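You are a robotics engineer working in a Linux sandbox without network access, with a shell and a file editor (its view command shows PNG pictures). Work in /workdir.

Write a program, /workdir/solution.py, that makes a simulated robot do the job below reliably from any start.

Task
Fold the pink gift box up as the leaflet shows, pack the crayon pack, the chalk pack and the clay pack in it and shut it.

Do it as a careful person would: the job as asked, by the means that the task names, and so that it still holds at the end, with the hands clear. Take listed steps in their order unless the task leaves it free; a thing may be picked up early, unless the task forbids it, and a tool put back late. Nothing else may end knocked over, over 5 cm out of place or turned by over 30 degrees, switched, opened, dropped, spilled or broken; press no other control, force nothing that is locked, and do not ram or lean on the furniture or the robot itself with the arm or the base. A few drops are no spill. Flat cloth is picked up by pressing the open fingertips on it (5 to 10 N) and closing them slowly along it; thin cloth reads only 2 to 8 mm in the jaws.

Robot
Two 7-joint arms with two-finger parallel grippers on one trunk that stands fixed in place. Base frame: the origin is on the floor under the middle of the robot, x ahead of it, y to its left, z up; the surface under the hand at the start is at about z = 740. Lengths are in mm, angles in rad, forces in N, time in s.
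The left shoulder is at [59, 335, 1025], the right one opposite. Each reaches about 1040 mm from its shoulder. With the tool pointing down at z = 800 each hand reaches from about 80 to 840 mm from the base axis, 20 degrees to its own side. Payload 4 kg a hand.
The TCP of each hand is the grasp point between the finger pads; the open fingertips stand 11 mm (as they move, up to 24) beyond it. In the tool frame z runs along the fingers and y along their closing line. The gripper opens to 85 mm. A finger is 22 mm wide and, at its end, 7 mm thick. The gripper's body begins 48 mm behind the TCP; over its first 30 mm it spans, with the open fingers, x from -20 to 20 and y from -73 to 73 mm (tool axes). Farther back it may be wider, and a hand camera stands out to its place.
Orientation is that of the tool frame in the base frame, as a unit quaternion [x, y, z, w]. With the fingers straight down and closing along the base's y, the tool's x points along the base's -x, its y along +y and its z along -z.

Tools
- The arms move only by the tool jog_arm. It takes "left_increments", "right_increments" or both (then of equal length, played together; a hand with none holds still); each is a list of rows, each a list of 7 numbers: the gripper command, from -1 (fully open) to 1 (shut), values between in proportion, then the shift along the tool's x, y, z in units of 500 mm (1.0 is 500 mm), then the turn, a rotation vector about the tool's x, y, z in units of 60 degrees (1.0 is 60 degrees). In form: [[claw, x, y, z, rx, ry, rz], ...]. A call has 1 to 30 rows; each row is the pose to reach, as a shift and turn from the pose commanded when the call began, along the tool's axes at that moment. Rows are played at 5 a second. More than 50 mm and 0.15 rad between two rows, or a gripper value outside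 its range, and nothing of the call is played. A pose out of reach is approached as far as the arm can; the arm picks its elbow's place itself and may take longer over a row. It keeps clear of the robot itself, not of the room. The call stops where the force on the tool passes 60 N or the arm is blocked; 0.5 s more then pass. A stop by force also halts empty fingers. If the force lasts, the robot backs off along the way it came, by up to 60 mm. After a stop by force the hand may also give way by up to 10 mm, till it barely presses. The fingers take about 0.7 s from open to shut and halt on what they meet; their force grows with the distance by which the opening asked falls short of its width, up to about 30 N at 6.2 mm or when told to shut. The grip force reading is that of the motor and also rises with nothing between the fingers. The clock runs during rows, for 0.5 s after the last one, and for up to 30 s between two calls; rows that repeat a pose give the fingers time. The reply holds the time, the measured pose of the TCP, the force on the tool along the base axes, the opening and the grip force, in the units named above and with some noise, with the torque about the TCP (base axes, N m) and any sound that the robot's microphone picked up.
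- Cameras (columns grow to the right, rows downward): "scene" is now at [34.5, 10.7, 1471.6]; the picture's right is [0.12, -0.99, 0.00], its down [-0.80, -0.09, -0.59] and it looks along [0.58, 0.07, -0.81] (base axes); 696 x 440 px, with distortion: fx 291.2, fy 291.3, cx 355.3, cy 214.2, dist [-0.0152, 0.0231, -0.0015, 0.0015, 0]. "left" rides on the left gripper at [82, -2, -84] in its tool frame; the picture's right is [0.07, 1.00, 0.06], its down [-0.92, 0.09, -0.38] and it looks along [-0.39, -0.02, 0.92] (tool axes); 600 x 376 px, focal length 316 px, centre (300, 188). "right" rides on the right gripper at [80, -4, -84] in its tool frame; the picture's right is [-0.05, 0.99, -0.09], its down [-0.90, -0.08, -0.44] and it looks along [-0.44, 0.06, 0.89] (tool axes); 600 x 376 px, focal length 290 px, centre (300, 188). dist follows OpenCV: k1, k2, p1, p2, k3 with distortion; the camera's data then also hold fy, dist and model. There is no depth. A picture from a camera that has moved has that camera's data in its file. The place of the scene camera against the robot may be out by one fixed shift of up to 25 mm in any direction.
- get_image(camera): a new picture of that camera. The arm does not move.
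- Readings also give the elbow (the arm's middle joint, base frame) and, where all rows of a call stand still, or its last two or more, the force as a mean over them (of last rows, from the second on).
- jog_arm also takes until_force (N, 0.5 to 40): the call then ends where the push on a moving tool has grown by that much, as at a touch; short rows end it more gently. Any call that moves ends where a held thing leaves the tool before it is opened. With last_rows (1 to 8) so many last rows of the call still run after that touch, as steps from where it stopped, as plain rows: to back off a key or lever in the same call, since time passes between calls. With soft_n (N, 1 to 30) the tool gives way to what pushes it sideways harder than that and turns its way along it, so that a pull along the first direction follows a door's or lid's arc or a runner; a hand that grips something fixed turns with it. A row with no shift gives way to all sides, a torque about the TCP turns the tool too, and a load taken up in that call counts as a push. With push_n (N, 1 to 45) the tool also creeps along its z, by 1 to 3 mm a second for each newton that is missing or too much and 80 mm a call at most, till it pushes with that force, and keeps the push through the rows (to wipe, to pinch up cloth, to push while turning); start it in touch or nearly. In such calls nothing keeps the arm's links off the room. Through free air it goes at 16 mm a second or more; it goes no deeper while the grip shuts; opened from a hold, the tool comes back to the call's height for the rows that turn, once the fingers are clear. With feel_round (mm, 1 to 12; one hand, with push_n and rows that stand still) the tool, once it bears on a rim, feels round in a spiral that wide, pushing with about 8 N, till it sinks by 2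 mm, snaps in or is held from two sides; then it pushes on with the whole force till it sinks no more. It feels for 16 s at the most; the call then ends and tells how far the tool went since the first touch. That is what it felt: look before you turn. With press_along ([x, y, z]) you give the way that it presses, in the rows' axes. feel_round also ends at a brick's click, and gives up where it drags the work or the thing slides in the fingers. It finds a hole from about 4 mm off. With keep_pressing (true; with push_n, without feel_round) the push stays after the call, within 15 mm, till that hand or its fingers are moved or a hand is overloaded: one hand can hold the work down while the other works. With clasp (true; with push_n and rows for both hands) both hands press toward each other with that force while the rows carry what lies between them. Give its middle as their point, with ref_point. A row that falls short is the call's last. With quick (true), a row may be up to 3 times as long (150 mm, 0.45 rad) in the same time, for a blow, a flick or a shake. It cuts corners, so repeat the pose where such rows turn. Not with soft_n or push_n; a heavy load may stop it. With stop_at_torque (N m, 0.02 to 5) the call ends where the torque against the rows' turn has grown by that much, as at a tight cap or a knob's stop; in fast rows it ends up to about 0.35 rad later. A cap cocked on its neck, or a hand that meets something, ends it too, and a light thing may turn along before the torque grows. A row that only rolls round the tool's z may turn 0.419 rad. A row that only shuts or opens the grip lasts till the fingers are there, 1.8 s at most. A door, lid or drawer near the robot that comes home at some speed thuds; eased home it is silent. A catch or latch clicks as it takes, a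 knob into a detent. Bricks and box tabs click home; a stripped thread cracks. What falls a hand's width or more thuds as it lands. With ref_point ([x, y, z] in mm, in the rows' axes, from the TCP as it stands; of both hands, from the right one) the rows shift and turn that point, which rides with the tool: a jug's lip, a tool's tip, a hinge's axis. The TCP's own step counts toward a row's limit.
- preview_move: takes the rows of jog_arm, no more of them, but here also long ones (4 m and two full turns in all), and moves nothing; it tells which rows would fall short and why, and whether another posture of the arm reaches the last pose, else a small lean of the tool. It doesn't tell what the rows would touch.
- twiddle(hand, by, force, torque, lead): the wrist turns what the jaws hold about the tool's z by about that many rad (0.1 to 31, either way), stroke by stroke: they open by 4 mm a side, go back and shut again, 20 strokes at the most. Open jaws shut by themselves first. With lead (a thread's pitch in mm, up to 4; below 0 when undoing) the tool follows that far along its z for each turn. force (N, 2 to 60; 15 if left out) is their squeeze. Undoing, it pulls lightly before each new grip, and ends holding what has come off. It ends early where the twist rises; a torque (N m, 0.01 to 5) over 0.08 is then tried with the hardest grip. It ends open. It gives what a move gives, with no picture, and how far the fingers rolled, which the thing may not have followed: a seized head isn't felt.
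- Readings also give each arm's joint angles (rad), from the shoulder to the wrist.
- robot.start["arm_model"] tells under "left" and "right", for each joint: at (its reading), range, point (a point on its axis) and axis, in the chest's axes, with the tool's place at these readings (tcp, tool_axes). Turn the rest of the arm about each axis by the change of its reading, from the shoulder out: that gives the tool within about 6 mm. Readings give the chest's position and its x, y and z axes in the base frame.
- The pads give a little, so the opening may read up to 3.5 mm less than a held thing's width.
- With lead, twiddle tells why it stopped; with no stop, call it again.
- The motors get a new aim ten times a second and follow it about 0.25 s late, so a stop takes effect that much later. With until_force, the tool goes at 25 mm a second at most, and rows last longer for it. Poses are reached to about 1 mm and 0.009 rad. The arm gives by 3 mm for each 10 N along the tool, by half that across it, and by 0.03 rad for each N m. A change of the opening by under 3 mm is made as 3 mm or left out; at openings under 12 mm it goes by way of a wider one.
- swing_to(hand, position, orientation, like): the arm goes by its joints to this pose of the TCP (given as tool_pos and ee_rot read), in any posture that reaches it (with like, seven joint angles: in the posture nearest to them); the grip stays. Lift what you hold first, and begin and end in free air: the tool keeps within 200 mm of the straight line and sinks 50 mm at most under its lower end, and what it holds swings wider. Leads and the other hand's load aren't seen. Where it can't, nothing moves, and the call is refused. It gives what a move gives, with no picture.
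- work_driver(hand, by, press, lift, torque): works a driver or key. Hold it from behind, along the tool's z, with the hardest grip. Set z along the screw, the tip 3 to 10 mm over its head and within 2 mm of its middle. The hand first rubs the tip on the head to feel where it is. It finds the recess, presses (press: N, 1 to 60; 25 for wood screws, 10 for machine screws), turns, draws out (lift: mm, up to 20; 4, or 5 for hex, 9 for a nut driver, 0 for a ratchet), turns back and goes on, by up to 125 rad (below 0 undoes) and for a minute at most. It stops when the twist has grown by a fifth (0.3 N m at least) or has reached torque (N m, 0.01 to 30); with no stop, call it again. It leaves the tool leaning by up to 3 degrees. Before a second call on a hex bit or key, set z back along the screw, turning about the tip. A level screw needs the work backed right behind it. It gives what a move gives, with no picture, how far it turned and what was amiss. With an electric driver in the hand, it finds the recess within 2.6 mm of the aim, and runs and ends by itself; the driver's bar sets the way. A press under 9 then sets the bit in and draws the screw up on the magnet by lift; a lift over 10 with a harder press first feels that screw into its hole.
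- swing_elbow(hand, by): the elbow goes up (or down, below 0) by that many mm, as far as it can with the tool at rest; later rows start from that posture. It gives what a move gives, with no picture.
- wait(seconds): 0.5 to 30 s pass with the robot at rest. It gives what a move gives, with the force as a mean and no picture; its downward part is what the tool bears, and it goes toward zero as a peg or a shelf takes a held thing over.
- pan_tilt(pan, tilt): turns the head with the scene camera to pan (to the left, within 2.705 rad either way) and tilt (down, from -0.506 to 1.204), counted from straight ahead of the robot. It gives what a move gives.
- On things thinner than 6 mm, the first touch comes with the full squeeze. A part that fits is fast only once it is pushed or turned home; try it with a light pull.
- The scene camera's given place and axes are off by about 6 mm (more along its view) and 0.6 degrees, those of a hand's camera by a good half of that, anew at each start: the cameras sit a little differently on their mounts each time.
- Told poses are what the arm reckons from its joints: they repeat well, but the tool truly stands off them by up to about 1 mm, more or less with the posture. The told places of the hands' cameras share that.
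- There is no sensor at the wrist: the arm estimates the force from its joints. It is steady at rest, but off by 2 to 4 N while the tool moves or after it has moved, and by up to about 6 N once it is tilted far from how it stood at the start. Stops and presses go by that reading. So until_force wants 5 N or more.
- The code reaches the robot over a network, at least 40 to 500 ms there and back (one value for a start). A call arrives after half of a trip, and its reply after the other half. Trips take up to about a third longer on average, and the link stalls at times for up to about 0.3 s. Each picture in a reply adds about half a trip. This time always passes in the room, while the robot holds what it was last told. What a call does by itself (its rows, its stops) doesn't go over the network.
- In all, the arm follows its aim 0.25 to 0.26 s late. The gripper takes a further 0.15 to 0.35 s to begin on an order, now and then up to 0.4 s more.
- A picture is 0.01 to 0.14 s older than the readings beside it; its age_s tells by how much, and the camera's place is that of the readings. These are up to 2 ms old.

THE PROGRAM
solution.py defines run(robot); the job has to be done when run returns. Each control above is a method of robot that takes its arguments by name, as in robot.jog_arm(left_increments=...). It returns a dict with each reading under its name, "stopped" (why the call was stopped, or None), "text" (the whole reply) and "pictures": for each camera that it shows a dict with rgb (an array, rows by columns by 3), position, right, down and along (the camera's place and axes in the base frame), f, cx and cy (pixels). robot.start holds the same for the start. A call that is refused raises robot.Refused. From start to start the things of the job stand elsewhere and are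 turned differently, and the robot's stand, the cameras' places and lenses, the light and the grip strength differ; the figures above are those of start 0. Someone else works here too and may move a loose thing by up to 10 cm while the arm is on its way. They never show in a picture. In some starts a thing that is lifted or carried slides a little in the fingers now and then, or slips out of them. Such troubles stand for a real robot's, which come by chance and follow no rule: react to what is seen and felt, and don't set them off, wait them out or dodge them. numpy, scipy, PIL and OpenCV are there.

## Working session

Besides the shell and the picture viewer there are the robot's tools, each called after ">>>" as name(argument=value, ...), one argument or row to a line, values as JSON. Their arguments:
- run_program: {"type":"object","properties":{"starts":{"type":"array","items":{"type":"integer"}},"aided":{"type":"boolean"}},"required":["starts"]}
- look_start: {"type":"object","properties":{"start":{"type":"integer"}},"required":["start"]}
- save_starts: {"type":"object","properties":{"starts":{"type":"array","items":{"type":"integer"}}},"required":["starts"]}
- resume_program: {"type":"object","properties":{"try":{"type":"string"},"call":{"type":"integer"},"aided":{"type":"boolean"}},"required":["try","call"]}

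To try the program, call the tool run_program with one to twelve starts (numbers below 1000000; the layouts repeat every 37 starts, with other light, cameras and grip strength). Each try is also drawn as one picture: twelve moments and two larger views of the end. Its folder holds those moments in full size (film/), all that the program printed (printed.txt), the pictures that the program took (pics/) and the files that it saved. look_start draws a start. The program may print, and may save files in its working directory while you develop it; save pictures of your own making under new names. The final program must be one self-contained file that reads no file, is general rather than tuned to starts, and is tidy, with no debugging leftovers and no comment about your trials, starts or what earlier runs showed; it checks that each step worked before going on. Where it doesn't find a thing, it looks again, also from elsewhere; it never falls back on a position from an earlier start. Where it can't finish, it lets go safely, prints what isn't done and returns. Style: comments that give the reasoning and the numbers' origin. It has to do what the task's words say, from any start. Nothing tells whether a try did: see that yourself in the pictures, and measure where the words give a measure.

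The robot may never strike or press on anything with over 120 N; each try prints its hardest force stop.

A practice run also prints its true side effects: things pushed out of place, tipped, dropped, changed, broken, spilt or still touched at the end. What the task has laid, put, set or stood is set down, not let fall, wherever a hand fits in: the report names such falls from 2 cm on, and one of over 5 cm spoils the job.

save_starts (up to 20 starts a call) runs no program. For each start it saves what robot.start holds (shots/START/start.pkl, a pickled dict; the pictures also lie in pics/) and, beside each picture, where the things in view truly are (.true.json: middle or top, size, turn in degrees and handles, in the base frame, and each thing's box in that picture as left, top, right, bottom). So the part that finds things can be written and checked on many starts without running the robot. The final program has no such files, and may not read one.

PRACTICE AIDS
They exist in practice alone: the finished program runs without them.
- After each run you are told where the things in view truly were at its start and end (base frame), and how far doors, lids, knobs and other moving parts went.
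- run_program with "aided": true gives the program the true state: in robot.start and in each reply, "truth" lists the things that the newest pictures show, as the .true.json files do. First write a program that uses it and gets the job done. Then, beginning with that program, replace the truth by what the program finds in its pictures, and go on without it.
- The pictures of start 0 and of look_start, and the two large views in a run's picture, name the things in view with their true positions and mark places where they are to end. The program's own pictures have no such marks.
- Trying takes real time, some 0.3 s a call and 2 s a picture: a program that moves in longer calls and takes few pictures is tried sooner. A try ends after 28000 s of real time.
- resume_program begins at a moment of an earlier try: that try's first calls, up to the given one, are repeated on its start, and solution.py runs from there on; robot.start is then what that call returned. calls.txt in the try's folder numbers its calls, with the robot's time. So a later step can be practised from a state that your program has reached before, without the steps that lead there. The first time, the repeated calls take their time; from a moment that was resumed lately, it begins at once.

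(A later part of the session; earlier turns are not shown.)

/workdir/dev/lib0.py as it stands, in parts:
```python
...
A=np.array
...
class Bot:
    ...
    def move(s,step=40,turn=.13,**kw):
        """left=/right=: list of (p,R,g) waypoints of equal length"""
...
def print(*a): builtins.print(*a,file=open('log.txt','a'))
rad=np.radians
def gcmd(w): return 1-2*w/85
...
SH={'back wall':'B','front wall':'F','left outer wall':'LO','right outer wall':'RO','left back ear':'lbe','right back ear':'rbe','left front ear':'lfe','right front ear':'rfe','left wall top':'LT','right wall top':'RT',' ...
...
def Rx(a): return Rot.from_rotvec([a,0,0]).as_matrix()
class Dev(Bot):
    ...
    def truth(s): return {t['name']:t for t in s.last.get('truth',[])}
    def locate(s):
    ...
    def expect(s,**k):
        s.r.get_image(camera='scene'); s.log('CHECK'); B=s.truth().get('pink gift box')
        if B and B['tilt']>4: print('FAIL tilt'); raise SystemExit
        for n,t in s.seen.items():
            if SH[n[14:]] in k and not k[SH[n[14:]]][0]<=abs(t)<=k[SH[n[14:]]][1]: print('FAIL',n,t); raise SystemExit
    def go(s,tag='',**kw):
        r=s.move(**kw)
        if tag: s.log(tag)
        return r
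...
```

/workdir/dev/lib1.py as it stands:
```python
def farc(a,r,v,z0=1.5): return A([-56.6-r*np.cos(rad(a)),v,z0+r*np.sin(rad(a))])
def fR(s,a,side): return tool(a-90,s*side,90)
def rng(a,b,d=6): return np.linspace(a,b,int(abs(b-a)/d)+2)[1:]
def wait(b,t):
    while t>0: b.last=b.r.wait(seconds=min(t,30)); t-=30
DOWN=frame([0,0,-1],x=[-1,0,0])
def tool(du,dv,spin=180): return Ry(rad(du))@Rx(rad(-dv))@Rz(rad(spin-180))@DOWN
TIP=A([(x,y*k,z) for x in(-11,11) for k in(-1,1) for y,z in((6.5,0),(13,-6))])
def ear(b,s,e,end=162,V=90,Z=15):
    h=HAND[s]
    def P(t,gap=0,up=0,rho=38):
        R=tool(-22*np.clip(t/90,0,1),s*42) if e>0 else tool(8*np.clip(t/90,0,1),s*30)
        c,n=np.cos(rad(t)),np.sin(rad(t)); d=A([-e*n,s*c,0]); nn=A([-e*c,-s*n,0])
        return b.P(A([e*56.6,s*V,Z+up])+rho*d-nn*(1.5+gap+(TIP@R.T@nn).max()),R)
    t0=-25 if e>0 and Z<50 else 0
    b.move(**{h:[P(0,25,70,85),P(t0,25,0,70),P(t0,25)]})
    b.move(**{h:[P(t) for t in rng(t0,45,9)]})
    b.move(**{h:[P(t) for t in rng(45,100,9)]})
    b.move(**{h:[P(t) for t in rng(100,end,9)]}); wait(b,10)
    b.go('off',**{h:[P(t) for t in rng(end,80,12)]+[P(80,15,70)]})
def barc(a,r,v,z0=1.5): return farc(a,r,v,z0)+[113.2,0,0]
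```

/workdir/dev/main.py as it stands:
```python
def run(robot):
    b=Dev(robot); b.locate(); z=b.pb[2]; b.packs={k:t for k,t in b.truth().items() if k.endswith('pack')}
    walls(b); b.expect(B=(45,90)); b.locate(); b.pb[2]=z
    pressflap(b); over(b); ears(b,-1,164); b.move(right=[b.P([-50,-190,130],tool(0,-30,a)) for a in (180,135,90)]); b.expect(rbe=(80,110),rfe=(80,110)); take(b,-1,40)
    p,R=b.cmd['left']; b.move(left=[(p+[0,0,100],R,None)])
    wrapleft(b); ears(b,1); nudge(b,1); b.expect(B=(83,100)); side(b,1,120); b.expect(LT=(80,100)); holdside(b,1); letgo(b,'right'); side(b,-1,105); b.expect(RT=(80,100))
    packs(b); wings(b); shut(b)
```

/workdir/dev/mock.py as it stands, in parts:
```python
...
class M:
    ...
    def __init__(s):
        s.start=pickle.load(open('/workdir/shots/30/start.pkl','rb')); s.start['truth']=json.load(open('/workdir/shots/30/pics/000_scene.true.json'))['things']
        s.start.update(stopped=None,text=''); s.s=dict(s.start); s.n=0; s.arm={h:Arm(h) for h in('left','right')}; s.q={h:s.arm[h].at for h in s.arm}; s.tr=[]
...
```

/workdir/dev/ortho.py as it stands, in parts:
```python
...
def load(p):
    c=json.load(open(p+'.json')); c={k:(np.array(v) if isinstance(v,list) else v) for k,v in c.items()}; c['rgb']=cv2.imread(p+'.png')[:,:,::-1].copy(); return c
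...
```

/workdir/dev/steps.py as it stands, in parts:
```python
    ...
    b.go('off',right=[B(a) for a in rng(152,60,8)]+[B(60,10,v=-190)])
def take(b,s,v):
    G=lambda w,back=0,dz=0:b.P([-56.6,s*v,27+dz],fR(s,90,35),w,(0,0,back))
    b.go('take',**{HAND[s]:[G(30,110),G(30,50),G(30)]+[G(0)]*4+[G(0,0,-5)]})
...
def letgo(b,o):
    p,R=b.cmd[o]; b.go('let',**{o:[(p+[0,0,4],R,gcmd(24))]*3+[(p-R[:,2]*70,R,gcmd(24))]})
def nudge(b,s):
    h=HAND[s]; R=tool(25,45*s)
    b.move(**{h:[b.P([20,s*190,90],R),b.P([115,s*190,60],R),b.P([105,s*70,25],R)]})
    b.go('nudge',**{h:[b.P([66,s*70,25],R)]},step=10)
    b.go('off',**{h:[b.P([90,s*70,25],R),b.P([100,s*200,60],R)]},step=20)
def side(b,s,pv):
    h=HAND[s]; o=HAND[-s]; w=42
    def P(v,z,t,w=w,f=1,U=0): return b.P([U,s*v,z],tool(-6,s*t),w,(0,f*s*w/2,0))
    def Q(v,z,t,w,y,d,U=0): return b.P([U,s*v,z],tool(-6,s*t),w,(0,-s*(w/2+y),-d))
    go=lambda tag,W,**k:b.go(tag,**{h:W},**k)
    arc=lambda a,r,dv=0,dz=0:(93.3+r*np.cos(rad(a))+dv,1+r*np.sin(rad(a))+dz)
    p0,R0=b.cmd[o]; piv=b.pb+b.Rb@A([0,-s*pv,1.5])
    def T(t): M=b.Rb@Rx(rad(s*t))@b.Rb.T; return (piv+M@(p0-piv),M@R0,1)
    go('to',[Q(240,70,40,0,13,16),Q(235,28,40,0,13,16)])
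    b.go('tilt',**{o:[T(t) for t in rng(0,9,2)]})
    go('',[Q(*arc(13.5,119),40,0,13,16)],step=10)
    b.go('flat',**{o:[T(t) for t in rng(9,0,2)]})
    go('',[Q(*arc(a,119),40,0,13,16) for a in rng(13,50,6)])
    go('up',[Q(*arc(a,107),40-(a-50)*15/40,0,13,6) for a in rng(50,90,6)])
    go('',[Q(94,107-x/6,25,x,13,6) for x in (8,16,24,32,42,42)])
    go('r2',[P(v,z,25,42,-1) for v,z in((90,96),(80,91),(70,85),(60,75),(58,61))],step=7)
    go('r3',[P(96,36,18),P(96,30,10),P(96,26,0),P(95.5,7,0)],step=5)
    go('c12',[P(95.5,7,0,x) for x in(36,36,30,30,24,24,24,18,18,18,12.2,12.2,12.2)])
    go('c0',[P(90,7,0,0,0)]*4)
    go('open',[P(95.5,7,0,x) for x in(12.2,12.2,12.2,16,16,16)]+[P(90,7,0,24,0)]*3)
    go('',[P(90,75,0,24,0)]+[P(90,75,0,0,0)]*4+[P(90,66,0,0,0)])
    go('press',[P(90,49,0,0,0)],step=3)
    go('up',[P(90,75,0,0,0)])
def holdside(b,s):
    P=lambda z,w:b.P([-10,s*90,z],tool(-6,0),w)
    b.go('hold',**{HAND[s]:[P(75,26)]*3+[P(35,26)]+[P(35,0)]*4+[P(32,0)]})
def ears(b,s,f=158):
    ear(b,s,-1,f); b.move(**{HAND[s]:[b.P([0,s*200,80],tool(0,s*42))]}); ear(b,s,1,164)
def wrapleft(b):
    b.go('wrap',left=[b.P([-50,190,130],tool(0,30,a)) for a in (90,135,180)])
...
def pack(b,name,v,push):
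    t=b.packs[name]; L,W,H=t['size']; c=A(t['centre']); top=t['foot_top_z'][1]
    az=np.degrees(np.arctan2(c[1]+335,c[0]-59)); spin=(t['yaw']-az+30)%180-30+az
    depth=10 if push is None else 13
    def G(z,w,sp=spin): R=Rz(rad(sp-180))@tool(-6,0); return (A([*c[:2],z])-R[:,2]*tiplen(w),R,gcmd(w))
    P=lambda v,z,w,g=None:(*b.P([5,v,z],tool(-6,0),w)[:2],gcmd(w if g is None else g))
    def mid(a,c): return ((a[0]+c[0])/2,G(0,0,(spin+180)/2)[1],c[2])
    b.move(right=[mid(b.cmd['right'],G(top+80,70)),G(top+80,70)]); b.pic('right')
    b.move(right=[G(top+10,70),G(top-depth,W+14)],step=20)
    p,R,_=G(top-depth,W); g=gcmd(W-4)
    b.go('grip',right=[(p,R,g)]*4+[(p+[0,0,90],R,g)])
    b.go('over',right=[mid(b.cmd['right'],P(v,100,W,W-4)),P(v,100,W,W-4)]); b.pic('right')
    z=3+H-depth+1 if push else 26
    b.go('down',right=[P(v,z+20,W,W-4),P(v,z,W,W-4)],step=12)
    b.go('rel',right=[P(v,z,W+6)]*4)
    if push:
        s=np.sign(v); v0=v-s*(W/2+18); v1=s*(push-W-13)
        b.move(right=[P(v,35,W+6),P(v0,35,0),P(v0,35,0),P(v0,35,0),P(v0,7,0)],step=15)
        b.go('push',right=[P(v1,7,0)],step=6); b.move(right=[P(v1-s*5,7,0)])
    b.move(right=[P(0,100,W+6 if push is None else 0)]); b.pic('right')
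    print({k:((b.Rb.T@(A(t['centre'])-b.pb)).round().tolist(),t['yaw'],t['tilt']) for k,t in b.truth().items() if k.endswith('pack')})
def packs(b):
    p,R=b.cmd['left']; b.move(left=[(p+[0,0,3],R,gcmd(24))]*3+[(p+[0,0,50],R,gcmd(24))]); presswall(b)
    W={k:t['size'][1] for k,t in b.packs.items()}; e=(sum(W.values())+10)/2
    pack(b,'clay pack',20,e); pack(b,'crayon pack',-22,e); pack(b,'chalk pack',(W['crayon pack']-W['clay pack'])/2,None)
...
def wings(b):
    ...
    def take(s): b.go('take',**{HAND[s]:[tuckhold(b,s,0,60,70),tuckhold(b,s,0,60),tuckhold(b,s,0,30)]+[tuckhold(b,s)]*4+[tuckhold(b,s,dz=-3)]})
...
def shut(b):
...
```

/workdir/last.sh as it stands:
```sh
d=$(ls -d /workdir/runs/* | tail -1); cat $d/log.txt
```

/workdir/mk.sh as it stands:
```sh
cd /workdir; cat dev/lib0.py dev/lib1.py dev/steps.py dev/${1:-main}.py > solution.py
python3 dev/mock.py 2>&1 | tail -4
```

```bash
cd /workdir && cat runs/039_start30/log.txt | cut -c1-150; echo; cat runs/040_start30/log.txt | cut -c1-190; echo; grep -E '^(up|r2|r3|c12|c0|open|press)' runs/042_start30/log.txt | cut -c1-130 | sed -n 3,10p; cat dev/t2.py
```

```text
dn t=163.5 box[0, 0, 2] y-2 t0 RI=44 RT=91 RO=89 F=91 rfe=95 rbe=89 B=84 lid=10 |l -55.6,23.2,15.7 F-0,1,16 w3.3 |r -0.4,-75.6,28.2 F-2,-0,5 w42.3
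low t=165.6 box[0, 0, 2] y-2 t0 RI=51 RO=90 RT=93 rfe=94 rbe=91 F=91 B=85 lid=10 |l -55.6,23.3,15.7 F0,1,16 w3.3 |r 0.7,-74.2,7.1 F-3,0,8 w43.2
  STOP stopped in row 7 (right hand): the held thing left the tool; the commanded pose is now the measured one
c24 t=170.8 box[1, 0, 2] y-2 t0 RI=82 RO=89 RT=83 rfe=90 rbe=89 F=91 B=83 lid=9 |l -55.2,23.3,15.6 F1,1,10 w2.7 |r -0.1,-83.4,6.0 F-2,2,2 w24.9
c18 t=172.2 box[1, -1, 2] y-2 t0 RI=92 RO=89 RT=78 rfe=90 rbe=89 F=91 B=83 lid=9 |l -55.3,22.8,15.6 F1,-0,10 w2.7 |r -0.3,-86.0,6.3 F-2,6,2 w19.5
c12 t=173.7 box[1, -1, 2] y-2 t0 RI=109 RO=90 RT=70 rfe=90 rbe=90 F=91 B=83 |l -54.9,22.3,16.0 F2,-0,10 w2.7 |r 0.1,-90.0,6.9 F-5,1,4 w11.1
c0 t=175.7 box[1, -1, 2] y-2 t0 RO=90 RI=110 RT=70 rfe=90 rbe=90 F=91 B=83 |l -54.9,22.2,15.9 F2,-0,10 w2.7 |r 0.2,-91.1,6.7 F-3,1,4 w9.3
o12 t=177.1 box[1, -1, 2] y-2 t0 RI=105 RO=90 RT=74 rfe=90 rbe=90 F=91 B=83 |l -54.9,22.2,15.9 F2,-0,10 w2.7 |r 0.0,-90.4,5.8 F-3,2,3 w12.3
o16 t=178.6 box[1, -1, 2] y-2 t0 RI=104 RO=90 RT=75 rfe=90 rbe=90 F=91 B=83 |l -54.9,22.2,15.9 F2,-0,10 w2.7 |r 0.4,-88.4,6.5 F-1,-0,3 w16.5
open t=180.4 box[1, -1, 2] y-2 t0 RO=90 RI=104 RT=75 rfe=90 rbe=90 F=91 B=83 |l -54.9,22.2,15.9 F2,-0,10 w2.7 |r 0.3,-90.8,6.3 F-3,0,2 w30.3

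p t=184.9 box[0, 0, 2] y-2 t0 RT=79 F=91 RI=100 RO=90 rfe=90 lid=9 B=83 |l -55.2,23.3,15.5 F2,-0,10 w2.7 |r -0.1,-90.1,61.4 F0,-0,7 w0.0
p t=185.9 box[0, 0, 2] y-2 t0 RT=80 F=91 RI=99 RO=90 rfe=90 lid=9 B=83 |l -55.2,23.3,15.5 F2,-0,10 w2.7 |r -0.0,-89.7,61.1 F-0,-1,11 w0.0 heard: click, click
p t=187.0 box[0, 0, 2] y-2 t0 RT=80 F=91 RI=99 RO=90 rfe=90 lid=7 B=86 |l -55.2,23.3,15.5 F2,-0,9 w2.7 |r -0.0,-89.0,61.2 F-2,-3,16 w0.0
p t=188.0 box[0, 0, 2] y-2 t0 RT=84 F=91 RI=95 RO=90 rfe=90 lid=7 B=86 |l -55.2,23.3,15.5 F2,-0,9 w2.7 |r -0.0,-88.9,60.8 F-3,-4,20 w0.0
p t=189.1 box[0, 0, 2] y-2 t0 RT=87 F=91 RI=93 RO=90 rfe=90 lid=7 B=86 |l -55.2,23.3,15.5 F2,-0,9 w2.7 |r 0.1,-88.8,60.4 F-3,-6,23 w0.0
up t=190.1 box[0, 0, 2] y-2 t0 F=91 RT=87 RI=92 RO=90 rfe=90 lid=6 B=86 |l -55.2,23.3,15.5 F2,0,10 w2.7 |r -0.4,-90.1,75.2 F-3,-1,1 w0.0

up 208s box[0, 0, 2] y-2 t0 LT=7 LO=84 |l 1,103,97 F0,0,-2 w0.0 |r -56,-39,26 F-3,-5,8 w3.3 E313,1385
r2 213s box[0, 0, 2] y-2 t0 LT=70 LI=21 LO=91 lbe=95 |l 1,78,53 F1,2,3 w42.3 |r -56,-39,25 F-2,-3,9 w3.3 E307,1365
r3 216s box[0, 0, 2] y-2 t0 LI=73 LT=72 lbe=93 |l 0,75,7 F-0,1,2 w42.3 |r -56,-39,25 F-2,-4,9 w3.3 E182,1349
c12 220s box[0, 0, 2] y-2 t0 LI=108 lfe=90 LT=69 lbe=90 |l 0,90,6 F-0,-0,-1 w11.7 |r -56,-39,25 F-1,-1,8 w2.7 E194,1351
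c0 222s box[0, 0, 2] y-2 t0 LI=111 B=82 |l 0,91,6 F1,2,-1 w9.3 |r -56,-39,25 F-2,-2,7 w2.7 E193,1351
open 225s box[0, 0, 2] y-2 t0 LI=105 LT=66 |l -0,90,7 F0,-1,0 w24.3 |r -56,-39,25 F-1,-2,7 w2.7 E194,1351
press 230s box[1, 1, 2] y-2 t0 LI=76 LT=42 LO=50 |l 0,89,63 F-7,-2,33 w0.0 |r -56,-38,25 F-2,-1,6 w2.7 E191,1377
up 231s box[1, 1, 2] y-2 t0 LI=67 LT=41 |l -0,90,74 F-0,1,1 w0.0 |r -55,-38,25 F-3,-1,7 w2.7 E190,1382
def run(robot):
    b=Dev(robot); b.locate(); b.pb[2]=743.2; s=-1
    p,R=b.cmd['left']; b.go('dn',left=[(p-[0,0,4],R,1)])
    h=HAND[s]; w=42
    def P(v,z,t,w=w,f=1,U=0): return b.P([U,s*v,z],tool(0,s*t),w,(0,f*s*w/2,0))
    go=lambda tag,W,**k:b.go(tag,**{h:W},**k)
    go('low',[P(95.5,6,0)],step=4)
    go('c24',[P(95.5,6,0,x) for x in(36,36,30,30,24,24,24)])
    go('c18',[P(95.5,6,0,18)]*3)
    go('c12',[P(95.5,6,0,12.2)]*3)
    go('c0',[P(90,6,0,0,0)]*4)
    go('o12',[P(95.5,6,0,12.2)]*3)
    go('o16',[P(95.5,6,0,16)]*3)
    go('open',[P(90,6,0,30,0)]*5)
```

```bash
cd /workdir && cat dev/t1.py; cut -c1-170 runs/038_start30/log.txt
```

```text
def side(b,s):
    h=HAND[s]; o=HAND[-s]; w=42
    def P(v,z,t,w=w,f=1,U=0): return b.P([U,s*v,z],tool(0,s*t),w,(0,f*s*w/2,0))
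    def Q(v,z,t,w,y,d,U=0): return b.P([U,s*v,z],tool(0,s*t),w,(0,-s*(w/2+y),-d))
    go=lambda tag,W,**k:b.go(tag,**{h:W},**k)
    arc=lambda a,r,dv=0,dz=0:(93.3+r*np.cos(rad(a))+dv,1+r*np.sin(rad(a))+dz)
    p0,R0=b.cmd[o]; piv=b.pb+b.Rb@A([0,-s*120,1.5])
    def T(t): M=b.Rb@Rx(rad(s*t))@b.Rb.T; return (piv+M@(p0-piv),M@R0,1)
    go('',[Q(240,70,40,0,13,16),Q(235,27,40,0,13,16)])
    b.go('tilt',**{o:[T(t) for t in rng(0,9,2)]})
    go('in',[Q(*arc(13,119),40,0,13,16)],step=10)
    b.go('flat',**{o:[T(t) for t in rng(9,0,2)]})
    go('up',[Q(*arc(a,119),40,0,13,16) for a in rng(13,50,6)])
    go('up',[Q(*arc(a,107),40-(a-50)*15/40,0,13,6) for a in rng(50,90,6)])
    go('open',[Q(94,107-x/6,25,x,13,6) for x in (8,16,24,32,42,42)])
    go('r1',[P(v,z,25,42,-1) for v,z in((90,96),(80,91))],step=8)
    go('r1',[P(v,z,25,42,-1) for v,z in((70,85),(60,75))],step=8)
    go('r2',[P(58,61,25,42,-1)],step=6)
    go('r3',[P(96,36,18)],step=5)
    go('r3',[P(96,30,10)],step=5)
    go('r3',[P(96,26,0)],step=5)
    go('r4',[P(96,26,0,x) for x in(36,36,30,30,24,24,18,18,18)])
    go('r5',[P(90,26,0,0,0)]*5)
    go('down',[P(90,16,0,0,0)],step=3)
    go('open',[P(90,26,0,30,0)]*5)
def run(robot):
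    b=Dev(robot); b.locate()
    p,R=b.cmd['left']; b.go('dn',left=[(p-[0,0,9],R,1)])
    b.locate(); b.pb[2]=743.2
    side(b,-1)
dn t=140.1 box[0, 0, 0] y-2 t0 F=91 B=82 rfe=96 lid=10 |l -55.4,23.6,14.8 F1,2,5 w2.7 |r 100.5,-198.6,56.7 F-1,-3,1 w0.0
tilt t=144.2 box[0, 1, 18] y-2 t7 F=91 B=82 rfe=96 LT=3 lid=10 |l -55.7,26.7,29.5 F2,-2,0 w2.7 |r -0.1,-235.4,6.8 F-2,-2,4 w0.0
in t=145.6 box[0, 1, 18] y-2 t7 F=91 B=82 rfe=95 LT=3 lid=10 |l -55.5,26.8,29.2 F2,-2,0 w2.7 |r 0.6,-208.8,7.9 F-1,-3,2 w0.0
flat t=147.5 box[0, 0, 2] y-2 t0 F=91 RI=4 RT=5 RO=9 B=82 rfe=95 rbe=90 |l -55.6,23.2,16.1 F1,1,5 w3.3 |r 0.2,-209.2,7.9 F-1,-4,1 w0.0
up t=149.8 box[0, 0, 2] y-2 t0 RI=8 F=91 RT=9 RO=43 rbe=90 rfe=95 B=82 |l -55.6,23.1,16.1 F1,1,5 w3.3 |r -0.7,-169.6,72.6 F-2,-2,0 w0.0
up t=152.0 box[0, 0, 2] y-2 t0 RI=6 F=91 RT=7 RO=84 rbe=90 rfe=95 B=82 lid=10 |l -55.6,23.1,16.2 F1,0,4 w3.3 |r -0.1,-103.3,97.4 F-0,-3,2 w0.0
open t=154.1 box[0, 0, 2] y-2 t0 F=91 RI=5 RT=5 RO=86 rbe=90 rfe=95 B=82 |l -55.6,23.1,16.2 F1,1,4 w3.3 |r 0.2,-123.1,80.8 F-2,-0,4 w42.0
r1 t=155.7 box[0, 0, 2] y-2 t0 RI=13 F=91 RT=16 RO=91 rbe=92 rfe=95 B=82 lid=10 |l -55.6,23.1,16.2 F1,1,4 w3.3 |r 0.5,-99.9,84.0 F-2,-2,5 w42.0
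r1 t=157.3 box[0, 0, 2] y-2 t0 RT=54 RI=13 F=91 RO=91 rbe=92 rfe=95 lid=10 B=82 |l -55.6,23.1,16.2 F1,1,5 w3.3 |r 0.2,-79.5,66.9 F-1,-2,4 w42.0
r2 t=158.8 box[0, 0, 2] y-2 t0 RT=72 RI=15 F=91 RO=91 rfe=95 rbe=92 lid=10 B=82 |l -55.6,23.1,16.2 F1,1,5 w3.3 |r 0.1,-77.0,54.7 F-3,0,8 w42.3
r3 t=160.0 box[0, 0, 2] y-2 t0 RT=80 RI=28 RO=91 F=91 rfe=95 rbe=93 B=83 lid=10 |l -55.6,23.2,16.2 F1,1,5 w3.3 |r 0.1,-76.2,44.4 F-3,-2,7 w42.3
r3 t=161.2 box[0, 0, 2] y-2 t0 RT=86 RI=36 RO=90 F=91 rfe=95 rbe=93 B=83 lid=10 |l -55.6,23.2,16.2 F1,0,4 w3.3 |r -0.4,-74.7,35.9 F-0,-3,5 w42.3
r3 t=162.5 box[0, 0, 2] y-2 t0 RI=45 RT=90 RO=90 F=91 rfe=95 rbe=91 B=84 lid=10 |l -55.6,23.1,16.1 F1,0,5 w3.3 |r -0.7,-75.5,27.9 F-2,-0,6 w42.3
r4 t=165.6 box[0, -1, 2] y-2 t0 RT=90 RI=73 RO=89 F=91 rfe=90 rbe=90 B=84 lid=10 |l -55.5,22.6,15.9 F1,-1,5 w2.7 |r -0.2,-86.7,26.5 F-2,6,-0 w19.2
r5 t=167.5 box[0, -2, 2] y-2 t0 RT=84 RI=83 RO=89 F=91 rfe=90 rbe=89 B=83 lid=10 |l -55.5,22.0,16.1 F2,-2,4 w2.7 |r -0.3,-88.3,26.7 F-3,5,2 w17.7
down t=169.1 box[0, -2, 2] y-2 t0 RT=81 RI=87 RO=89 F=91 rfe=90 rbe=89 B=83 lid=10 |l -55.5,22.0,16.1 F2,-2,4 w2.7 |r -0.2,-88.6,26.8 F-7,1,17 w16.8
open t=171.0 box[0, -2, 2] y-2 t0 RT=80 RI=78 RO=88 F=91 rfe=90 rbe=89 B=83 lid=10 |l -55.5,22.0,16.1 F2,-2,4 w2.7 |r -0.1,-89.7,27.0 F-0,2,3 w30.0
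```

```bash
cd /workdir
python3 - <<'E'
s=open('dev/steps.py').read()
s=s.replace("""def take(b,s,v):
    G=lambda w,back=0,dz=0:b.P([-56.6,s*v,27+dz],fR(s,90,35),w,(0,0,back))""","""def take(b,s,v):
    G=lambda w,back=0,dz=0:b.P([-57.8,s*v,25+dz],fR(s,87,35),w,(0,0,back))""")
s=s.replace("go('r3',[P(96,36,18),P(96,30,10),P(96,26,0),P(95.5,7,0)],step=5)","go('r3',[P(96,36,18),P(96,30,10),P(96,26,0),P(95.5,7,0)],step=5); wait(b,6)")
open('dev/steps.py','w').write(s)
s=open('dev/lib0.py').read()
s=s.replace("""        for n,t in s.seen.items():
            if SH[n[14:]] in k and not k[SH[n[14:]]][0]<=abs(t)<=k[SH[n[14:]]][1]: print('FAIL',n,t); raise SystemExit""","""        S={SH[n[14:]]:t for n,t in s.seen.items()}
        for n in k:
            if not k[n][0]<=abs(S.get(n,0))<=k[n][1]: print('FAIL',n); raise SystemExit""")
open('dev/lib0.py','w').write(s)
open('dev/r1.py','w').write('''def run(robot):
    b=Dev(robot); b.locate(); b.pb[2]=743.2; b.packs={t['name']:t for t in json.load(open('/workdir/shots/30/pics/000_scene.true.json'))['things'] if t['name'].endswith('pack')}
    take(b,-1,40)
    p,R=b.cmd['left']; b.move(left=[(p+[0,0,100],R,None)])
    wrapleft(b); ears(b,1,161); nudge(b,1); b.expect(B=(83,100)); side(b,1,120); b.expect(LT=(80,100)); holdside(b,1); letgo(b,'right'); side(b,-1,105); b.expect(RT=(80,100))
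    packs(b); wings(b); shut(b)
''')
import json
T={t['name']:t for t in json.load(open('/workdir/shots/30/pics/000_scene.true.json'))['things'] if t['name'].endswith('pack')}
T={k:{n:t[n] for n in ('size','centre','foot_top_z','yaw')} for k,t in T.items()}
s=open('dev/r1.py').read().replace("{t['name']:t for t in json.load(open('/workdir/shots/30/pics/000_scene.true.json'))['things'] if t['name'].endswith('pack')}","PACKS")
open('dev/r1.py','w').write(s)
open('dev/lib1.py','a').write('PACKS='+repr(T)+'\n')
E
sh mk.sh r1; sed -n 48,56p runs/047_start30/calls.txt | cut -c1-80
```

```text
48 167.0 s get_image
49 171.4 s jog_arm
50 173.1 s jog_arm
51 174.2 s jog_arm
52 178.4 s jog_arm
53 180.2 s jog_arm
54 182.3 s jog_arm
55 184.5 s jog_arm
56 186.8 s jog_arm
```

>>> resume_program(
  try="047_start30",
  call=47,
  aided=true,
)

```text
start 30: the program ran to its end; ended at 276 s after 38 calls; force stops 0; side effects: gift box front is still touched; picture: runs/048_start30/film.png
truly, at the start (base frame, mm): pink gift box middle [450.0, 192.0, 745.0], turned -92.0 degrees; crayon pack middle [746.0, -181.0, 758.0], turned 84.0 degrees; pink gift box inside top [454.0, 192.0, 746.0], turned -92.0 degrees; chalk pack middle [667.0, -203.0, 761.0], turned -95.0 degrees; clay pack middle [593.0, -215.0, 759.0], turned -42.0 degrees; orange paint bottle middle [447.0, -338.0, 806.0], turned -78.0 degrees; gift board middle [678.0, -205.0, 746.0], turned 104.0 degrees; pink gift box front wall middle [365.0, 195.0, 745.0], turned to 0.0 degrees (shut 90.0, open 0.0); pink gift box right inner wall middle [443.0, 5.0, 745.0], turned to 0.0 degrees (shut 90.0, open 0.0); pink gift box right outer wall middle [446.0, 69.0, 745.0], turned to -0.0 degrees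 (shut 90.0, open 0.0); pink gift box back wall middle [536.0, 189.0, 745.0], turned to -0.0 degrees (shut 90.0, open 0.0); pink gift box right front ear middle [362.0, 80.0, 745.0], turned to -0.0 degrees (shut 90.0, open 0.0); pink gift box right wall top middle [444.0, 37.0, 745.0], turned to 0.0 degrees (shut 90.0, open 0.0); pink gift box left outer wall middle [455.0, 314.0, 745.0], turned to -0.0 degrees (shut 90.0, open 0.0); pink gift box left front ear middle [371.0, 310.0, 745.0], turned to -0.0 degrees (shut 90.0, open 0.0); pink gift box right back ear middle [530.0, 74.0, 745.0], turned to 0.0 degrees (shut 90.0, open 0.0)
truly, at the end (base frame, mm): pink gift box middle [454.0, 193.0, 745.0], turned -92.0 degrees; crayon pack middle [746.0, -181.0, 758.0], turned 84.0 degrees; pink gift box inside top [458.0, 193.0, 746.0], turned -92.0 degrees; chalk pack middle [667.0, -203.0, 761.0], turned -95.0 degrees; clay pack middle [593.0, -215.0, 759.0], turned -42.0 degrees; pink gift box right front ear middle [418.0, 106.0, 774.0], turned to 93.3 degrees (shut 90.0, open 0.0); pink gift box front wall middle [396.0, 195.0, 773.0], turned to 86.6 degrees (shut 90.0, open 0.0); pink gift box left lid wing middle [522.0, 294.0, 858.0], turned to 1.3 degrees (shut 90.0, open 0.0); pink gift box left front ear middle [425.0, 285.0, 774.0], turned to 89.5 degrees (shut 90.0, open 0.0); pink gift box left back ear middle [491.0, 282.0, 774.0], turned to 89.3 degrees (shut 90.0, open 0.0); pink gift box right back ear middle [484.0, 104.0, 774.0], turned to 93.7 degrees (shut 90.0, open 0.0); pink gift box left outer wall middle [459.0, 316.0, 745.0], turned to 0.1 degrees (shut 90.0, open 0.0); pink gift box right outer wall middle [449.0, 71.0, 745.0], turned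 to 0.5 degrees (shut 90.0, open 0.0); pink gift box lid middle [518.0, 191.0, 857.0], turned to 0.6 degrees (shut 90.0, open 0.0); pink gift box left wall top middle [460.0, 348.0, 745.0], turned to -0.6 degrees (shut 90.0, open 0.0); pink gift box right wall top middle [448.0, 38.0, 745.0], turned to 0.2 degrees (shut 90.0, open 0.0)
truly, parts that move: pink gift box front wall turns from 90 (shut) to 0 (open) degrees: 0 at the start, -8.5 to 139.7 on the way, 86.6 at the end; pink gift box right inner wall turns from 90 (shut) to 0 (open) degrees: 0 at the start, 0 to 0 on the way, -0 at the end; pink gift box right outer wall turns from 90 (shut) to 0 (open) degrees: -0 at the start, -1.1 to 2.4 on the way, 0.5 at the end; pink gift box back wall turns from 90 (shut) to 0 (open) degrees: -0 at the start, -0 to 147.9 on the way, 86 at the end; pink gift box right front ear turns from 90 (shut) to 0 (open) degrees: -0 at the start, -6.9 to 157.4 on the way, 93.3 at the end; pink gift box right wall top turns from 90 (shut) to 0 (open) degrees: 0 at the start, 0 to 0.2 on the way, 0.2 at the end; pink gift box left outer wall turns from 90 (shut) to 0 (open) degrees: -0 at the start, -0.4 to 2.4 on the way, 0.1 at the end; pink gift box left front ear turns from 90 (shut) to 0 (open) degrees: -0 at the start, -6.9 to 162.3 on the way, 89.5 at the end
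```

```bash
cd /workdir && sh last.sh | sed -n 8,75p | sed 's/ E[0-9]*,[0-9]*//' | cut -c1-200
```

```text
CHECK 232s box[0, 0, 2] y-2 t0  |l 99,200,60 F1,-1,-2 w0.0 |r -57,-39,23 F-1,-1,7 w3.3
to 235s box[0, 0, 2] y-2 t0  |l 2,235,8 F2,-1,1 w0.0 |r -57,-39,23 F-1,-0,7 w3.3
tilt 238s box[-1, -6, 2] y-2 t0 B=86 |l 2,235,8 F2,-1,1 w0.0 |r -59,-44,32 F-2,1,2 w2.7
flat 241s box[0, -1, 2] y-2 t0  |l 2,209,9 F1,1,-0 w0.0 |r -58,-40,29 F-2,-7,20 w2.7
up 246s box[0, -1, 2] y-2 t0  |l 1,102,97 F1,-0,-1 w0.0 |r -58,-39,29 F-3,-6,20 w2.7
r2 251s box[0, -1, 2] y-2 t0  |l 1,77,52 F1,2,0 w42.0 |r -58,-39,29 F-2,-6,20 w2.7
r3 254s box[0, -1, 2] y-2 t0  |l -0,74,7 F-0,0,1 w42.0 |r -58,-39,29 F-2,-6,20 w2.7
c12 264s box[0, -1, 2] y-2 t0  |l -0,89,7 F-0,-0,-0 w11.7 |r -57,-39,29 F-2,-6,20 w2.7
c0 266s box[0, -1, 2] y-2 t0 lfe=89 lbe=89 |l 1,90,6 F0,0,1 w3.3 |r -57,-39,29 F-2,-6,20 w2.7
open 269s box[0, -1, 2] y-2 t0  |l 1,90,7 F-0,0,0 w24.0 |r -57,-39,29 F-2,-5,19 w2.7
press 274s box[0, -1, 2] y-2 t0  |l -0,90,49 F-1,0,1 w0.0 |r -57,-39,29 F-2,-5,20 w2.7
up 276s box[0, -1, 2] y-2 t0  |l -0,89,75 F-0,1,-0 w0.0 |r -57,-39,29 F-2,-5,20 w2.7
CHECK 276s box[0, -1, 2] y-2 t0  |l -0,89,75 F-0,1,-0 w0.0 |r -57,-39,29 F-2,-5,20 w2.7
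FAIL LT
```

```bash
cd /workdir && grep -E '^(take|let|to|tilt|flat)' runs/042_start30/log.txt | cut -c1-130 | head -8; grep -nE ' 23[0-9]\.' runs/048_start30/calls.txt | cut -c1-80; cat > dev/r2.py <<'E'
def run(robot):
    b=Dev(robot); b.locate(); b.pb[2]=743.2
    p,R=b.cmd['right']
    for z in (2,4,6,8,10,13,16,20,25):
        b.go('z',right=[(p+[0,0,z],R,1)]); print(b.last['right_grasp_force'])
E
sh mk.sh r2
```

```text
take 130s box[0, 0, 2] y-2 t0  |l -56,23,28 F-0,1,9 w3.3 |r -56,-40,27 F-1,-2,9 w3.3 E369,1344
let 132s box[0, 0, 2] y-2 t0  |l -55,64,82 F1,-0,-0 w24.0 |r -56,-39,27 F-3,-1,8 w3.3 E372,1377
to 198s box[0, 1, 2] y-2 t0  |l 2,235,7 F2,-1,-0 w0.0 |r -56,-39,25 F-3,-3,7 w2.7 E471,1258
tilt 200s box[0, -2, 16] y-2 t8 RO=8 |l 2,235,7 F2,-1,-1 w0.0 |r -56,-44,34 F0,-2,3 w2.7 E470,1259
flat 203s box[-1, 0, 2] y-2 t0 LI=4 LT=5 RO=1 LO=10 |l 2,209,8 F1,2,-2 w0.0 |r -56,-40,26 F-4,-5,8 w2.7 E455,1267
67:67 232.3 s jog_arm
68:68 232.7 s get_image
69:69 235.1 s jog_arm
70:70 237.7 s jog_arm
71:71 239.2 s jog_arm
mock ok 9 short in calls [] None
```

>>> resume_program(
  try="048_start30",
  call=69,
  aided=true,
)

```text
start 30: the program ran to its end; ended at 246 s after 9 calls; force stops 0; side effects: gift box front is still touched; picture: runs/049_start30/film.png
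truly, at the start (base frame, mm): pink gift box middle [450.0, 192.0, 745.0], turned -92.0 degrees; crayon pack middle [746.0, -181.0, 758.0], turned 84.0 degrees; pink gift box inside top [454.0, 192.0, 746.0], turned -92.0 degrees; chalk pack middle [667.0, -203.0, 761.0], turned -95.0 degrees; clay pack middle [593.0, -215.0, 759.0], turned -42.0 degrees; orange paint bottle middle [447.0, -338.0, 806.0], turned -78.0 degrees; gift board middle [678.0, -205.0, 746.0], turned 104.0 degrees; pink gift box front wall middle [365.0, 195.0, 745.0], turned to 0.0 degrees (shut 90.0, open 0.0); pink gift box right inner wall middle [443.0, 5.0, 745.0], turned to 0.0 degrees (shut 90.0, open 0.0); pink gift box right outer wall middle [446.0, 69.0, 745.0], turned to -0.0 degrees (shut 90.0, open 0.0); pink gift box back wall middle [536.0, 189.0, 745.0], turned to -0.0 degrees (shut 90.0, open 0.0); pink gift box right front ear middle [362.0, 80.0, 745.0], turned to -0.0 degrees (shut 90.0, open 0.0); pink gift box right wall top middle [444.0, 37.0, 745.0], turned to 0.0 degrees (shut 90.0, open 0.0); pink gift box left outer wall middle [455.0, 314.0, 745.0], turned to -0.0 degrees (shut 90.0, open 0.0); pink gift box left front ear middle [371.0, 310.0, 745.0], turned to -0.0 degrees (shut 90.0, open 0.0); pink gift box right back ear middle [530.0, 74.0, 745.0], turned to 0.0 degrees (shut 90.0, open 0.0)
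truly, at the end (base frame, mm): pink gift box middle [451.0, 193.0, 756.0], turned -92.0 degrees; pink gift box inside top [455.0, 193.0, 757.0], turned -92.0 degrees; chalk pack middle [667.0, -203.0, 761.0], turned -95.0 degrees; clay pack middle [593.0, -215.0, 759.0], turned -42.0 degrees; pink gift box front wall middle [394.0, 195.0, 796.0], turned to 75.9 degrees (shut 90.0, open 0.0); pink gift box left inner wall middle [457.0, 380.0, 756.0], turned to 0.6 degrees (shut 90.0, open 0.0); pink gift box left wall top middle [456.0, 348.0, 756.0], turned to -0.6 degrees (shut 90.0, open 0.0); pink gift box right outer wall middle [447.0, 71.0, 756.0], turned to 0.1 degrees (shut 90.0, open 0.0); pink gift box right back ear middle [488.0, 104.0, 779.0], turned to 93.8 degrees (shut 90.0, open 0.0); pink gift box right wall top middle [446.0, 39.0, 756.0], turned to -0.0 degrees (shut 90.0, open 0.0); pink gift box left outer wall middle [455.0, 316.0, 756.0], turned to 0.1 degrees (shut 90.0, open 0.0); pink gift box back wall middle [515.0, 191.0, 773.0], turned to 83.8 degrees (shut 90.0, open 0.0); pink gift box left front ear middle [422.0, 282.0, 796.0], turned to 95.5 degrees (shut 90.0, open 0.0); pink gift box right inner wall middle [445.0, 7.0, 756.0], turned to -0.0 degrees (shut 90.0, open 0.0); pink gift box right lid wing middle [536.0, 87.0, 854.0], turned to 0.1 degrees (shut 90.0, open 0.0); pink gift box lid middle [540.0, 190.0, 853.0], turned to 0.6 degrees (shut 90.0, open 0.0)
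truly, parts that move: pink gift box front wall turns from 90 (shut) to 0 (open) degrees: 0 at the start, 0 to 87 on the way, 75.9 at the end; pink gift box right inner wall turns from 90 (shut) to 0 (open) degrees: 0 at the start, 0 to 0 on the way, -0 at the end; pink gift box right outer wall turns from 90 (shut) to 0 (open) degrees: -0 at the start, -0 to 0.1 on the way, 0.1 at the end; pink gift box back wall turns from 90 (shut) to 0 (open) degrees: -0 at the start, -0 to 92.4 on the way, 83.8 at the end; pink gift box right front ear turns from 90 (shut) to 0 (open) degrees: -0 at the start, -0 to 93.4 on the way, 93.3 at the end; pink gift box right wall top turns from 90 (shut) to 0 (open) degrees: 0 at the start, 0 to 0 on the way, -0 at the end; pink gift box left outer wall turns from 90 (shut) to 0 (open) degrees: -0 at the start, -0 to 0.1 on the way, 0.1 at the end; pink gift box left front ear turns from 90 (shut) to 0 (open) degrees: -0 at the start, -1.1 to 162.3 on the way, 95.5 at the end
```

```bash
cd /workdir && sh last.sh | sed 's/ E[0-9]*,[0-9]*//; s/|l[^|]*//' | cut -c1-200
```

```text
z 236s box[-1, 0, 2] y-2 t0 rfe=93 F=87 rbe=94 B=88 lfe=96 |r -58,-39,23 F-0,1,6 w3.3
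16.0
z 237s box[-1, -1, 2] y-2 t0  |r -58,-40,23 F-0,1,1 w2.7
16.3
z 239s box[-2, -1, 3] y-2 t2 F=85 |r -59,-40,27 F0,-0,2 w2.7
16.0
z 240s box[-2, -1, 4] y-2 t2 B=86 |r -59,-40,28 F-2,-1,3 w2.7
16.2
z 241s box[-2, -1, 5] y-2 t3 F=84 |r -59,-40,30 F0,-2,2 w2.7
16.4
z 242s box[-2, -1, 7] y-2 t5 F=82 |r -59,-40,33 F-1,-2,2 w2.7
16.6
z 243s box[-2, -1, 8] y-2 t7 F=80 |r -59,-40,36 F-2,-1,2 w2.7
16.2
z 244s box[-2, -1, 10] y-2 t9 F=78 B=84 |r -59,-40,40 F-1,-1,0 w2.7
16.0
z 245s box[-3, -1, 13] y-2 t11 F=76 |r -59,-40,45 F-3,-2,1 w2.7
16.2
```

```bash
cd /workdir && cat > dev/r2.py <<'E'
def run(robot):
    b=Dev(robot); b.locate(); b.pb[2]=743.2
    p0,R0=b.cmd['right']; piv=b.pb+b.Rb@A([0,-120,1.5])
    def T(t): M=b.Rb@Rx(rad(t))@b.Rb.T; return (piv+M@(p0-piv),M@R0,1)
    for t in (1.5,3,4.5,6,7.5,9,12,15):
        b.go(str(t),right=[T(t)]); print(b.last['right_grasp_force'],b.last['right_wrist_torque'])
    b.go('back',right=[T(t) for t in rng(15,0,2)])
    b.go('again',right=[T(t) for t in rng(0,9,2)])
    b.go('back',right=[T(t) for t in rng(9,0,2)])
    b.go('regrip',right=[(p0,R0,gcmd(20))]*3+[(p0,R0,1)]*4); print(b.last['right_grasp_force'])
    b.go('again',right=[T(t) for t in rng(0,9,2)])
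E
sh mk.sh r2
```

```text
mock ok 13 short in calls [] None
```

>>> resume_program(
  try="048_start30",
  call=69,
  aided=true,
)

```text
start 30: the program ran to its end; ended at 256 s after 13 calls; force stops 0; side effects: gift box front is still touched; picture: runs/050_start30/film.png
truly, at the start (base frame, mm): pink gift box middle [450.0, 192.0, 745.0], turned -92.0 degrees; crayon pack middle [746.0, -181.0, 758.0], turned 84.0 degrees; pink gift box inside top [454.0, 192.0, 746.0], turned -92.0 degrees; chalk pack middle [667.0, -203.0, 761.0], turned -95.0 degrees; clay pack middle [593.0, -215.0, 759.0], turned -42.0 degrees; orange paint bottle middle [447.0, -338.0, 806.0], turned -78.0 degrees; gift board middle [678.0, -205.0, 746.0], turned 104.0 degrees; pink gift box front wall middle [365.0, 195.0, 745.0], turned to 0.0 degrees (shut 90.0, open 0.0); pink gift box right inner wall middle [443.0, 5.0, 745.0], turned to 0.0 degrees (shut 90.0, open 0.0); pink gift box right outer wall middle [446.0, 69.0, 745.0], turned to -0.0 degrees (shut 90.0, open 0.0); pink gift box back wall middle [536.0, 189.0, 745.0], turned to -0.0 degrees (shut 90.0, open 0.0); pink gift box right front ear middle [362.0, 80.0, 745.0], turned to -0.0 degrees (shut 90.0, open 0.0); pink gift box right wall top middle [444.0, 37.0, 745.0], turned to 0.0 degrees (shut 90.0, open 0.0); pink gift box left outer wall middle [455.0, 314.0, 745.0], turned to -0.0 degrees (shut 90.0, open 0.0); pink gift box left front ear middle [371.0, 310.0, 745.0], turned to -0.0 degrees (shut 90.0, open 0.0); pink gift box right back ear middle [530.0, 74.0, 745.0], turned to 0.0 degrees (shut 90.0, open 0.0)
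truly, at the end (base frame, mm): pink gift box middle [452.0, 190.0, 759.0], turned -92.0 degrees; crayon pack middle [746.0, -181.0, 758.0], turned 84.0 degrees; pink gift box inside top [456.0, 189.0, 761.0], turned -92.0 degrees; chalk pack middle [667.0, -203.0, 761.0], turned -95.0 degrees; clay pack middle [593.0, -215.0, 759.0], turned -42.0 degrees; pink gift box right front ear middle [416.0, 99.0, 776.0], turned to 93.1 degrees (shut 90.0, open 0.0); pink gift box front wall middle [394.0, 187.0, 788.0], turned to 86.8 degrees (shut 90.0, open 0.0); pink gift box left inner wall middle [458.0, 374.0, 786.0], turned to 0.6 degrees (shut 90.0, open 0.0); pink gift box right outer wall middle [448.0, 68.0, 745.0], turned to 6.6 degrees (shut 90.0, open 0.0); pink gift box right back ear middle [483.0, 97.0, 776.0], turned to 93.6 degrees (shut 90.0, open 0.0); pink gift box left wall top middle [457.0, 343.0, 781.0], turned to -0.6 degrees (shut 90.0, open 0.0); pink gift box back wall middle [511.0, 184.0, 788.0], turned to 85.1 degrees (shut 90.0, open 0.0); pink gift box left outer wall middle [456.0, 311.0, 777.0], turned to 0.1 degrees (shut 90.0, open 0.0); pink gift box left front ear middle [421.0, 273.0, 800.0], turned to 95.5 degrees (shut 90.0, open 0.0); pink gift box right inner wall middle [446.0, 4.0, 745.0], turned to 1.3 degrees (shut 90.0, open 0.0); pink gift box right lid wing middle [514.0, 69.0, 857.0], turned to 0.1 degrees (shut 90.0, open 0.0)
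truly, parts that move: pink gift box front wall turns from 90 (shut) to 0 (open) degrees: 0 at the start, 0 to 87 on the way, 86.8 at the end; pink gift box right inner wall turns from 90 (shut) to 0 (open) degrees: 0 at the start, 0 to 2 on the way, 1.3 at the end; pink gift box right outer wall turns from 90 (shut) to 0 (open) degrees: -0 at the start, -0 to 9.1 on the way, 6.6 at the end; pink gift box back wall turns from 90 (shut) to 0 (open) degrees: -0 at the start, -0 to 88.1 on the way, 85.1 at the end; pink gift box right front ear turns from 90 (shut) to 0 (open) degrees: -0 at the start, -0 to 93.3 on the way, 93.1 at the end; pink gift box right wall top turns from 90 (shut) to 0 (open) degrees: 0 at the start, 0 to 2.8 on the way, 1.2 at the end; pink gift box left outer wall turns from 90 (shut) to 0 (open) degrees: -0 at the start, -0 to 0.1 on the way, 0.1 at the end; pink gift box left front ear turns from 90 (shut) to 0 (open) degrees: -0 at the start, -0 to 95.6 on the way, 95.5 at the end
```

```bash
cd /workdir && sh last.sh | sed 's/ E[0-9]*,[0-9]*//; s/|l[^|]*//' | cut -c1-200
```

```text
1.5 236s box[0, 0, 2] y-2 t0 rfe=93 F=87 rbe=94 B=88 lfe=96 |r -58,-39,23 F-2,-0,6 w3.3
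16.2 [-0.16, -0.12, -0.06]
3 237s box[-1, -2, 4] y-2 t2 RO=2 |r -57,-42,25 F-2,-1,5 w2.7
16.0 [-0.5, -0.09, -0.19]
4.5 239s box[-2, -3, 7] y-2 t3 RO=4 |r -59,-43,26 F-1,1,1 w3.3
16.0 [-0.27, -0.14, -0.15]
6 240s box[-2, -3, 10] y-2 t5  |r -59,-43,29 F-1,-2,2 w2.7
16.1 [0.01, -0.18, -0.07]
7.5 241s box[-1, -3, 13] y-2 t6 RO=5 |r -58,-44,30 F-0,-3,2 w2.7
16.0 [0.04, -0.14, -0.17]
9 242s box[-1, -3, 16] y-2 t8  |r -58,-45,32 F1,-2,3 w2.7
15.5 [-0.14, -0.11, 0.02]
12 243s box[0, -4, 23] y-2 t11 RO=8 RT=2 |r -58,-47,36 F-1,1,3 w2.7
16.3 [-0.37, -0.13, -0.16]
15 244s box[-1, -6, 29] y-2 t14 RO=9 RI=2 |r -58,-49,41 F-1,-0,3 w2.7
15.9 [-0.28, -0.16, -0.2]
back 247s box[-2, -2, 2] y-2 t0 RO=1 |r -59,-40,23 F-2,-5,9 w2.7
again 249s box[-2, -3, 16] y-2 t8 RO=6 |r -58,-45,33 F-0,-1,2 w2.7
back 251s box[-2, -2, 2] y-2 t0 RO=1 |r -59,-40,23 F-3,-5,8 w2.7
regrip 254s box[-2, -2, 2] y-2 t0 B=85 |r -59,-41,24 F-0,-2,4 w2.7
15.7
again 256s box[-1, -4, 16] y-2 t8 RO=7 |r -59,-45,32 F-1,-1,2 w3.3
```

```bash
cd /workdir && python3 - <<'E'
s=open('dev/steps.py').read()
s=s.replace("    b.go('tilt',**{o:[T(t) for t in rng(0,9,2)]})\n","""    for k in range(3):
        b.go('tilt',**{o:[T(t) for t in rng(0,9,2)]})
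        if b.truth()['pink gift box']['tilt']>5: break
        b.move(**{o:[(*T(9)[:2],gcmd(20))]*3+[(p0,R0,gcmd(20))]+[(p0,R0,1)]*4})
""")
open('dev/steps.py','w').write(s)
open('dev/r1.py','w').write('''def run(robot):
    b=Dev(robot); b.locate(); b.pb[2]=743.2; b.packs=PACKS
    side(b,1,120); b.expect(LT=(80,100)); holdside(b,1); letgo(b,'right'); side(b,-1,105); b.expect(RT=(80,100))
    packs(b); wings(b); shut(b)
''')
E
sh mk.sh r1
```

```text
(no output)
```

>>> resume_program(
  try="048_start30",
  call=69,
  aided=true,
)

```text
start 30: the program ran to its end; ended at 487 s after 102 calls; force stops 0; side effects: none; picture: runs/051_start30/film.png
truly, at the start (base frame, mm): pink gift box middle [450.0, 192.0, 745.0], turned -92.0 degrees; crayon pack middle [746.0, -181.0, 758.0], turned 84.0 degrees; pink gift box inside top [454.0, 192.0, 746.0], turned -92.0 degrees; chalk pack middle [667.0, -203.0, 761.0], turned -95.0 degrees; clay pack middle [593.0, -215.0, 759.0], turned -42.0 degrees; orange paint bottle middle [447.0, -338.0, 806.0], turned -78.0 degrees; gift board middle [678.0, -205.0, 746.0], turned 104.0 degrees; pink gift box front wall middle [365.0, 195.0, 745.0], turned to 0.0 degrees (shut 90.0, open 0.0); pink gift box right inner wall middle [443.0, 5.0, 745.0], turned to 0.0 degrees (shut 90.0, open 0.0); pink gift box right outer wall middle [446.0, 69.0, 745.0], turned to -0.0 degrees (shut 90.0, open 0.0); pink gift box back wall middle [536.0, 189.0, 745.0], turned to -0.0 degrees (shut 90.0, open 0.0); pink gift box right front ear middle [362.0, 80.0, 745.0], turned to -0.0 degrees (shut 90.0, open 0.0); pink gift box right wall top middle [444.0, 37.0, 745.0], turned to 0.0 degrees (shut 90.0, open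 0.0); pink gift box left outer wall middle [455.0, 314.0, 745.0], turned to -0.0 degrees (shut 90.0, open 0.0); pink gift box left front ear middle [371.0, 310.0, 745.0], turned to -0.0 degrees (shut 90.0, open 0.0); pink gift box right back ear middle [530.0, 74.0, 745.0], turned to 0.0 degrees (shut 90.0, open 0.0)
truly, at the end (base frame, mm): pink gift box middle [499.0, 322.0, 745.0], turned 179.0 degrees; crayon pack middle [609.0, -14.0, 752.0], turned 129.0 degrees; pink gift box inside top [499.0, 318.0, 746.0], turned 179.0 degrees; chalk pack middle [458.0, 201.0, 755.0], turned -2.0 degrees; clay pack middle [459.0, 243.0, 753.0], turned -2.0 degrees; pink gift box right wall top middle [409.0, 324.0, 803.0], turned to 89.3 degrees (shut 90.0, open 0.0); pink gift box right back ear middle [409.0, 292.0, 772.0], turned to 89.5 degrees (shut 90.0, open 0.0); pink gift box right lid wing middle [396.0, 278.0, 858.0], turned to 14.7 degrees (shut 90.0, open 0.0); pink gift box right inner wall middle [413.0, 324.0, 774.0], turned to 90.0 degrees (shut 90.0, open 0.0); pink gift box right outer wall middle [406.0, 324.0, 774.0], turned to 89.5 degrees (shut 90.0, open 0.0); pink gift box lid middle [499.0, 271.0, 857.0], turned to 4.6 degrees (shut 90.0, open 0.0); pink gift box back wall middle [499.0, 266.0, 774.0], turned to 90.3 degrees (shut 90.0, open 0.0); pink gift box right front ear middle [410.0, 356.0, 772.0], turned to 89.5 degrees (shut 90.0, open 0.0); pink gift box front wall middle [500.0, 379.0, 773.0], turned to 89.5 degrees (shut 90.0, open 0.0); pink gift box tuck flap middle [499.0, 278.0, 937.0], turned to 1.2 degrees (shut 90.0, open 0.0); pink gift box left wall top middle [590.0, 321.0, 802.0], turned to 92.3 degrees (shut 90.0, open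 0.0)
truly, parts that move: pink gift box front wall turns from 90 (shut) to 0 (open) degrees: 0 at the start, 0 to 90.6 on the way, 89.5 at the end; pink gift box right inner wall turns from 90 (shut) to 0 (open) degrees: 0 at the start, 0 to 99.2 on the way, 90 at the end; pink gift box right outer wall turns from 90 (shut) to 0 (open) degrees: -0 at the start, -0 to 90.5 on the way, 89.5 at the end; pink gift box back wall turns from 90 (shut) to 0 (open) degrees: -0 at the start, -0 to 91.3 on the way, 90.3 at the end; pink gift box right front ear turns from 90 (shut) to 0 (open) degrees: -0 at the start, -0 to 93.3 on the way, 89.5 at the end; pink gift box right wall top turns from 90 (shut) to 0 (open) degrees: 0 at the start, 0 to 98.6 on the way, 89.3 at the end; pink gift box left outer wall turns from 90 (shut) to 0 (open) degrees: -0 at the start, -0 to 90.5 on the way, 89.5 at the end; pink gift box left front ear turns from 90 (shut) to 0 (open) degrees: -0 at the start, -0 to 95.6 on the way, 89.5 at the end
```

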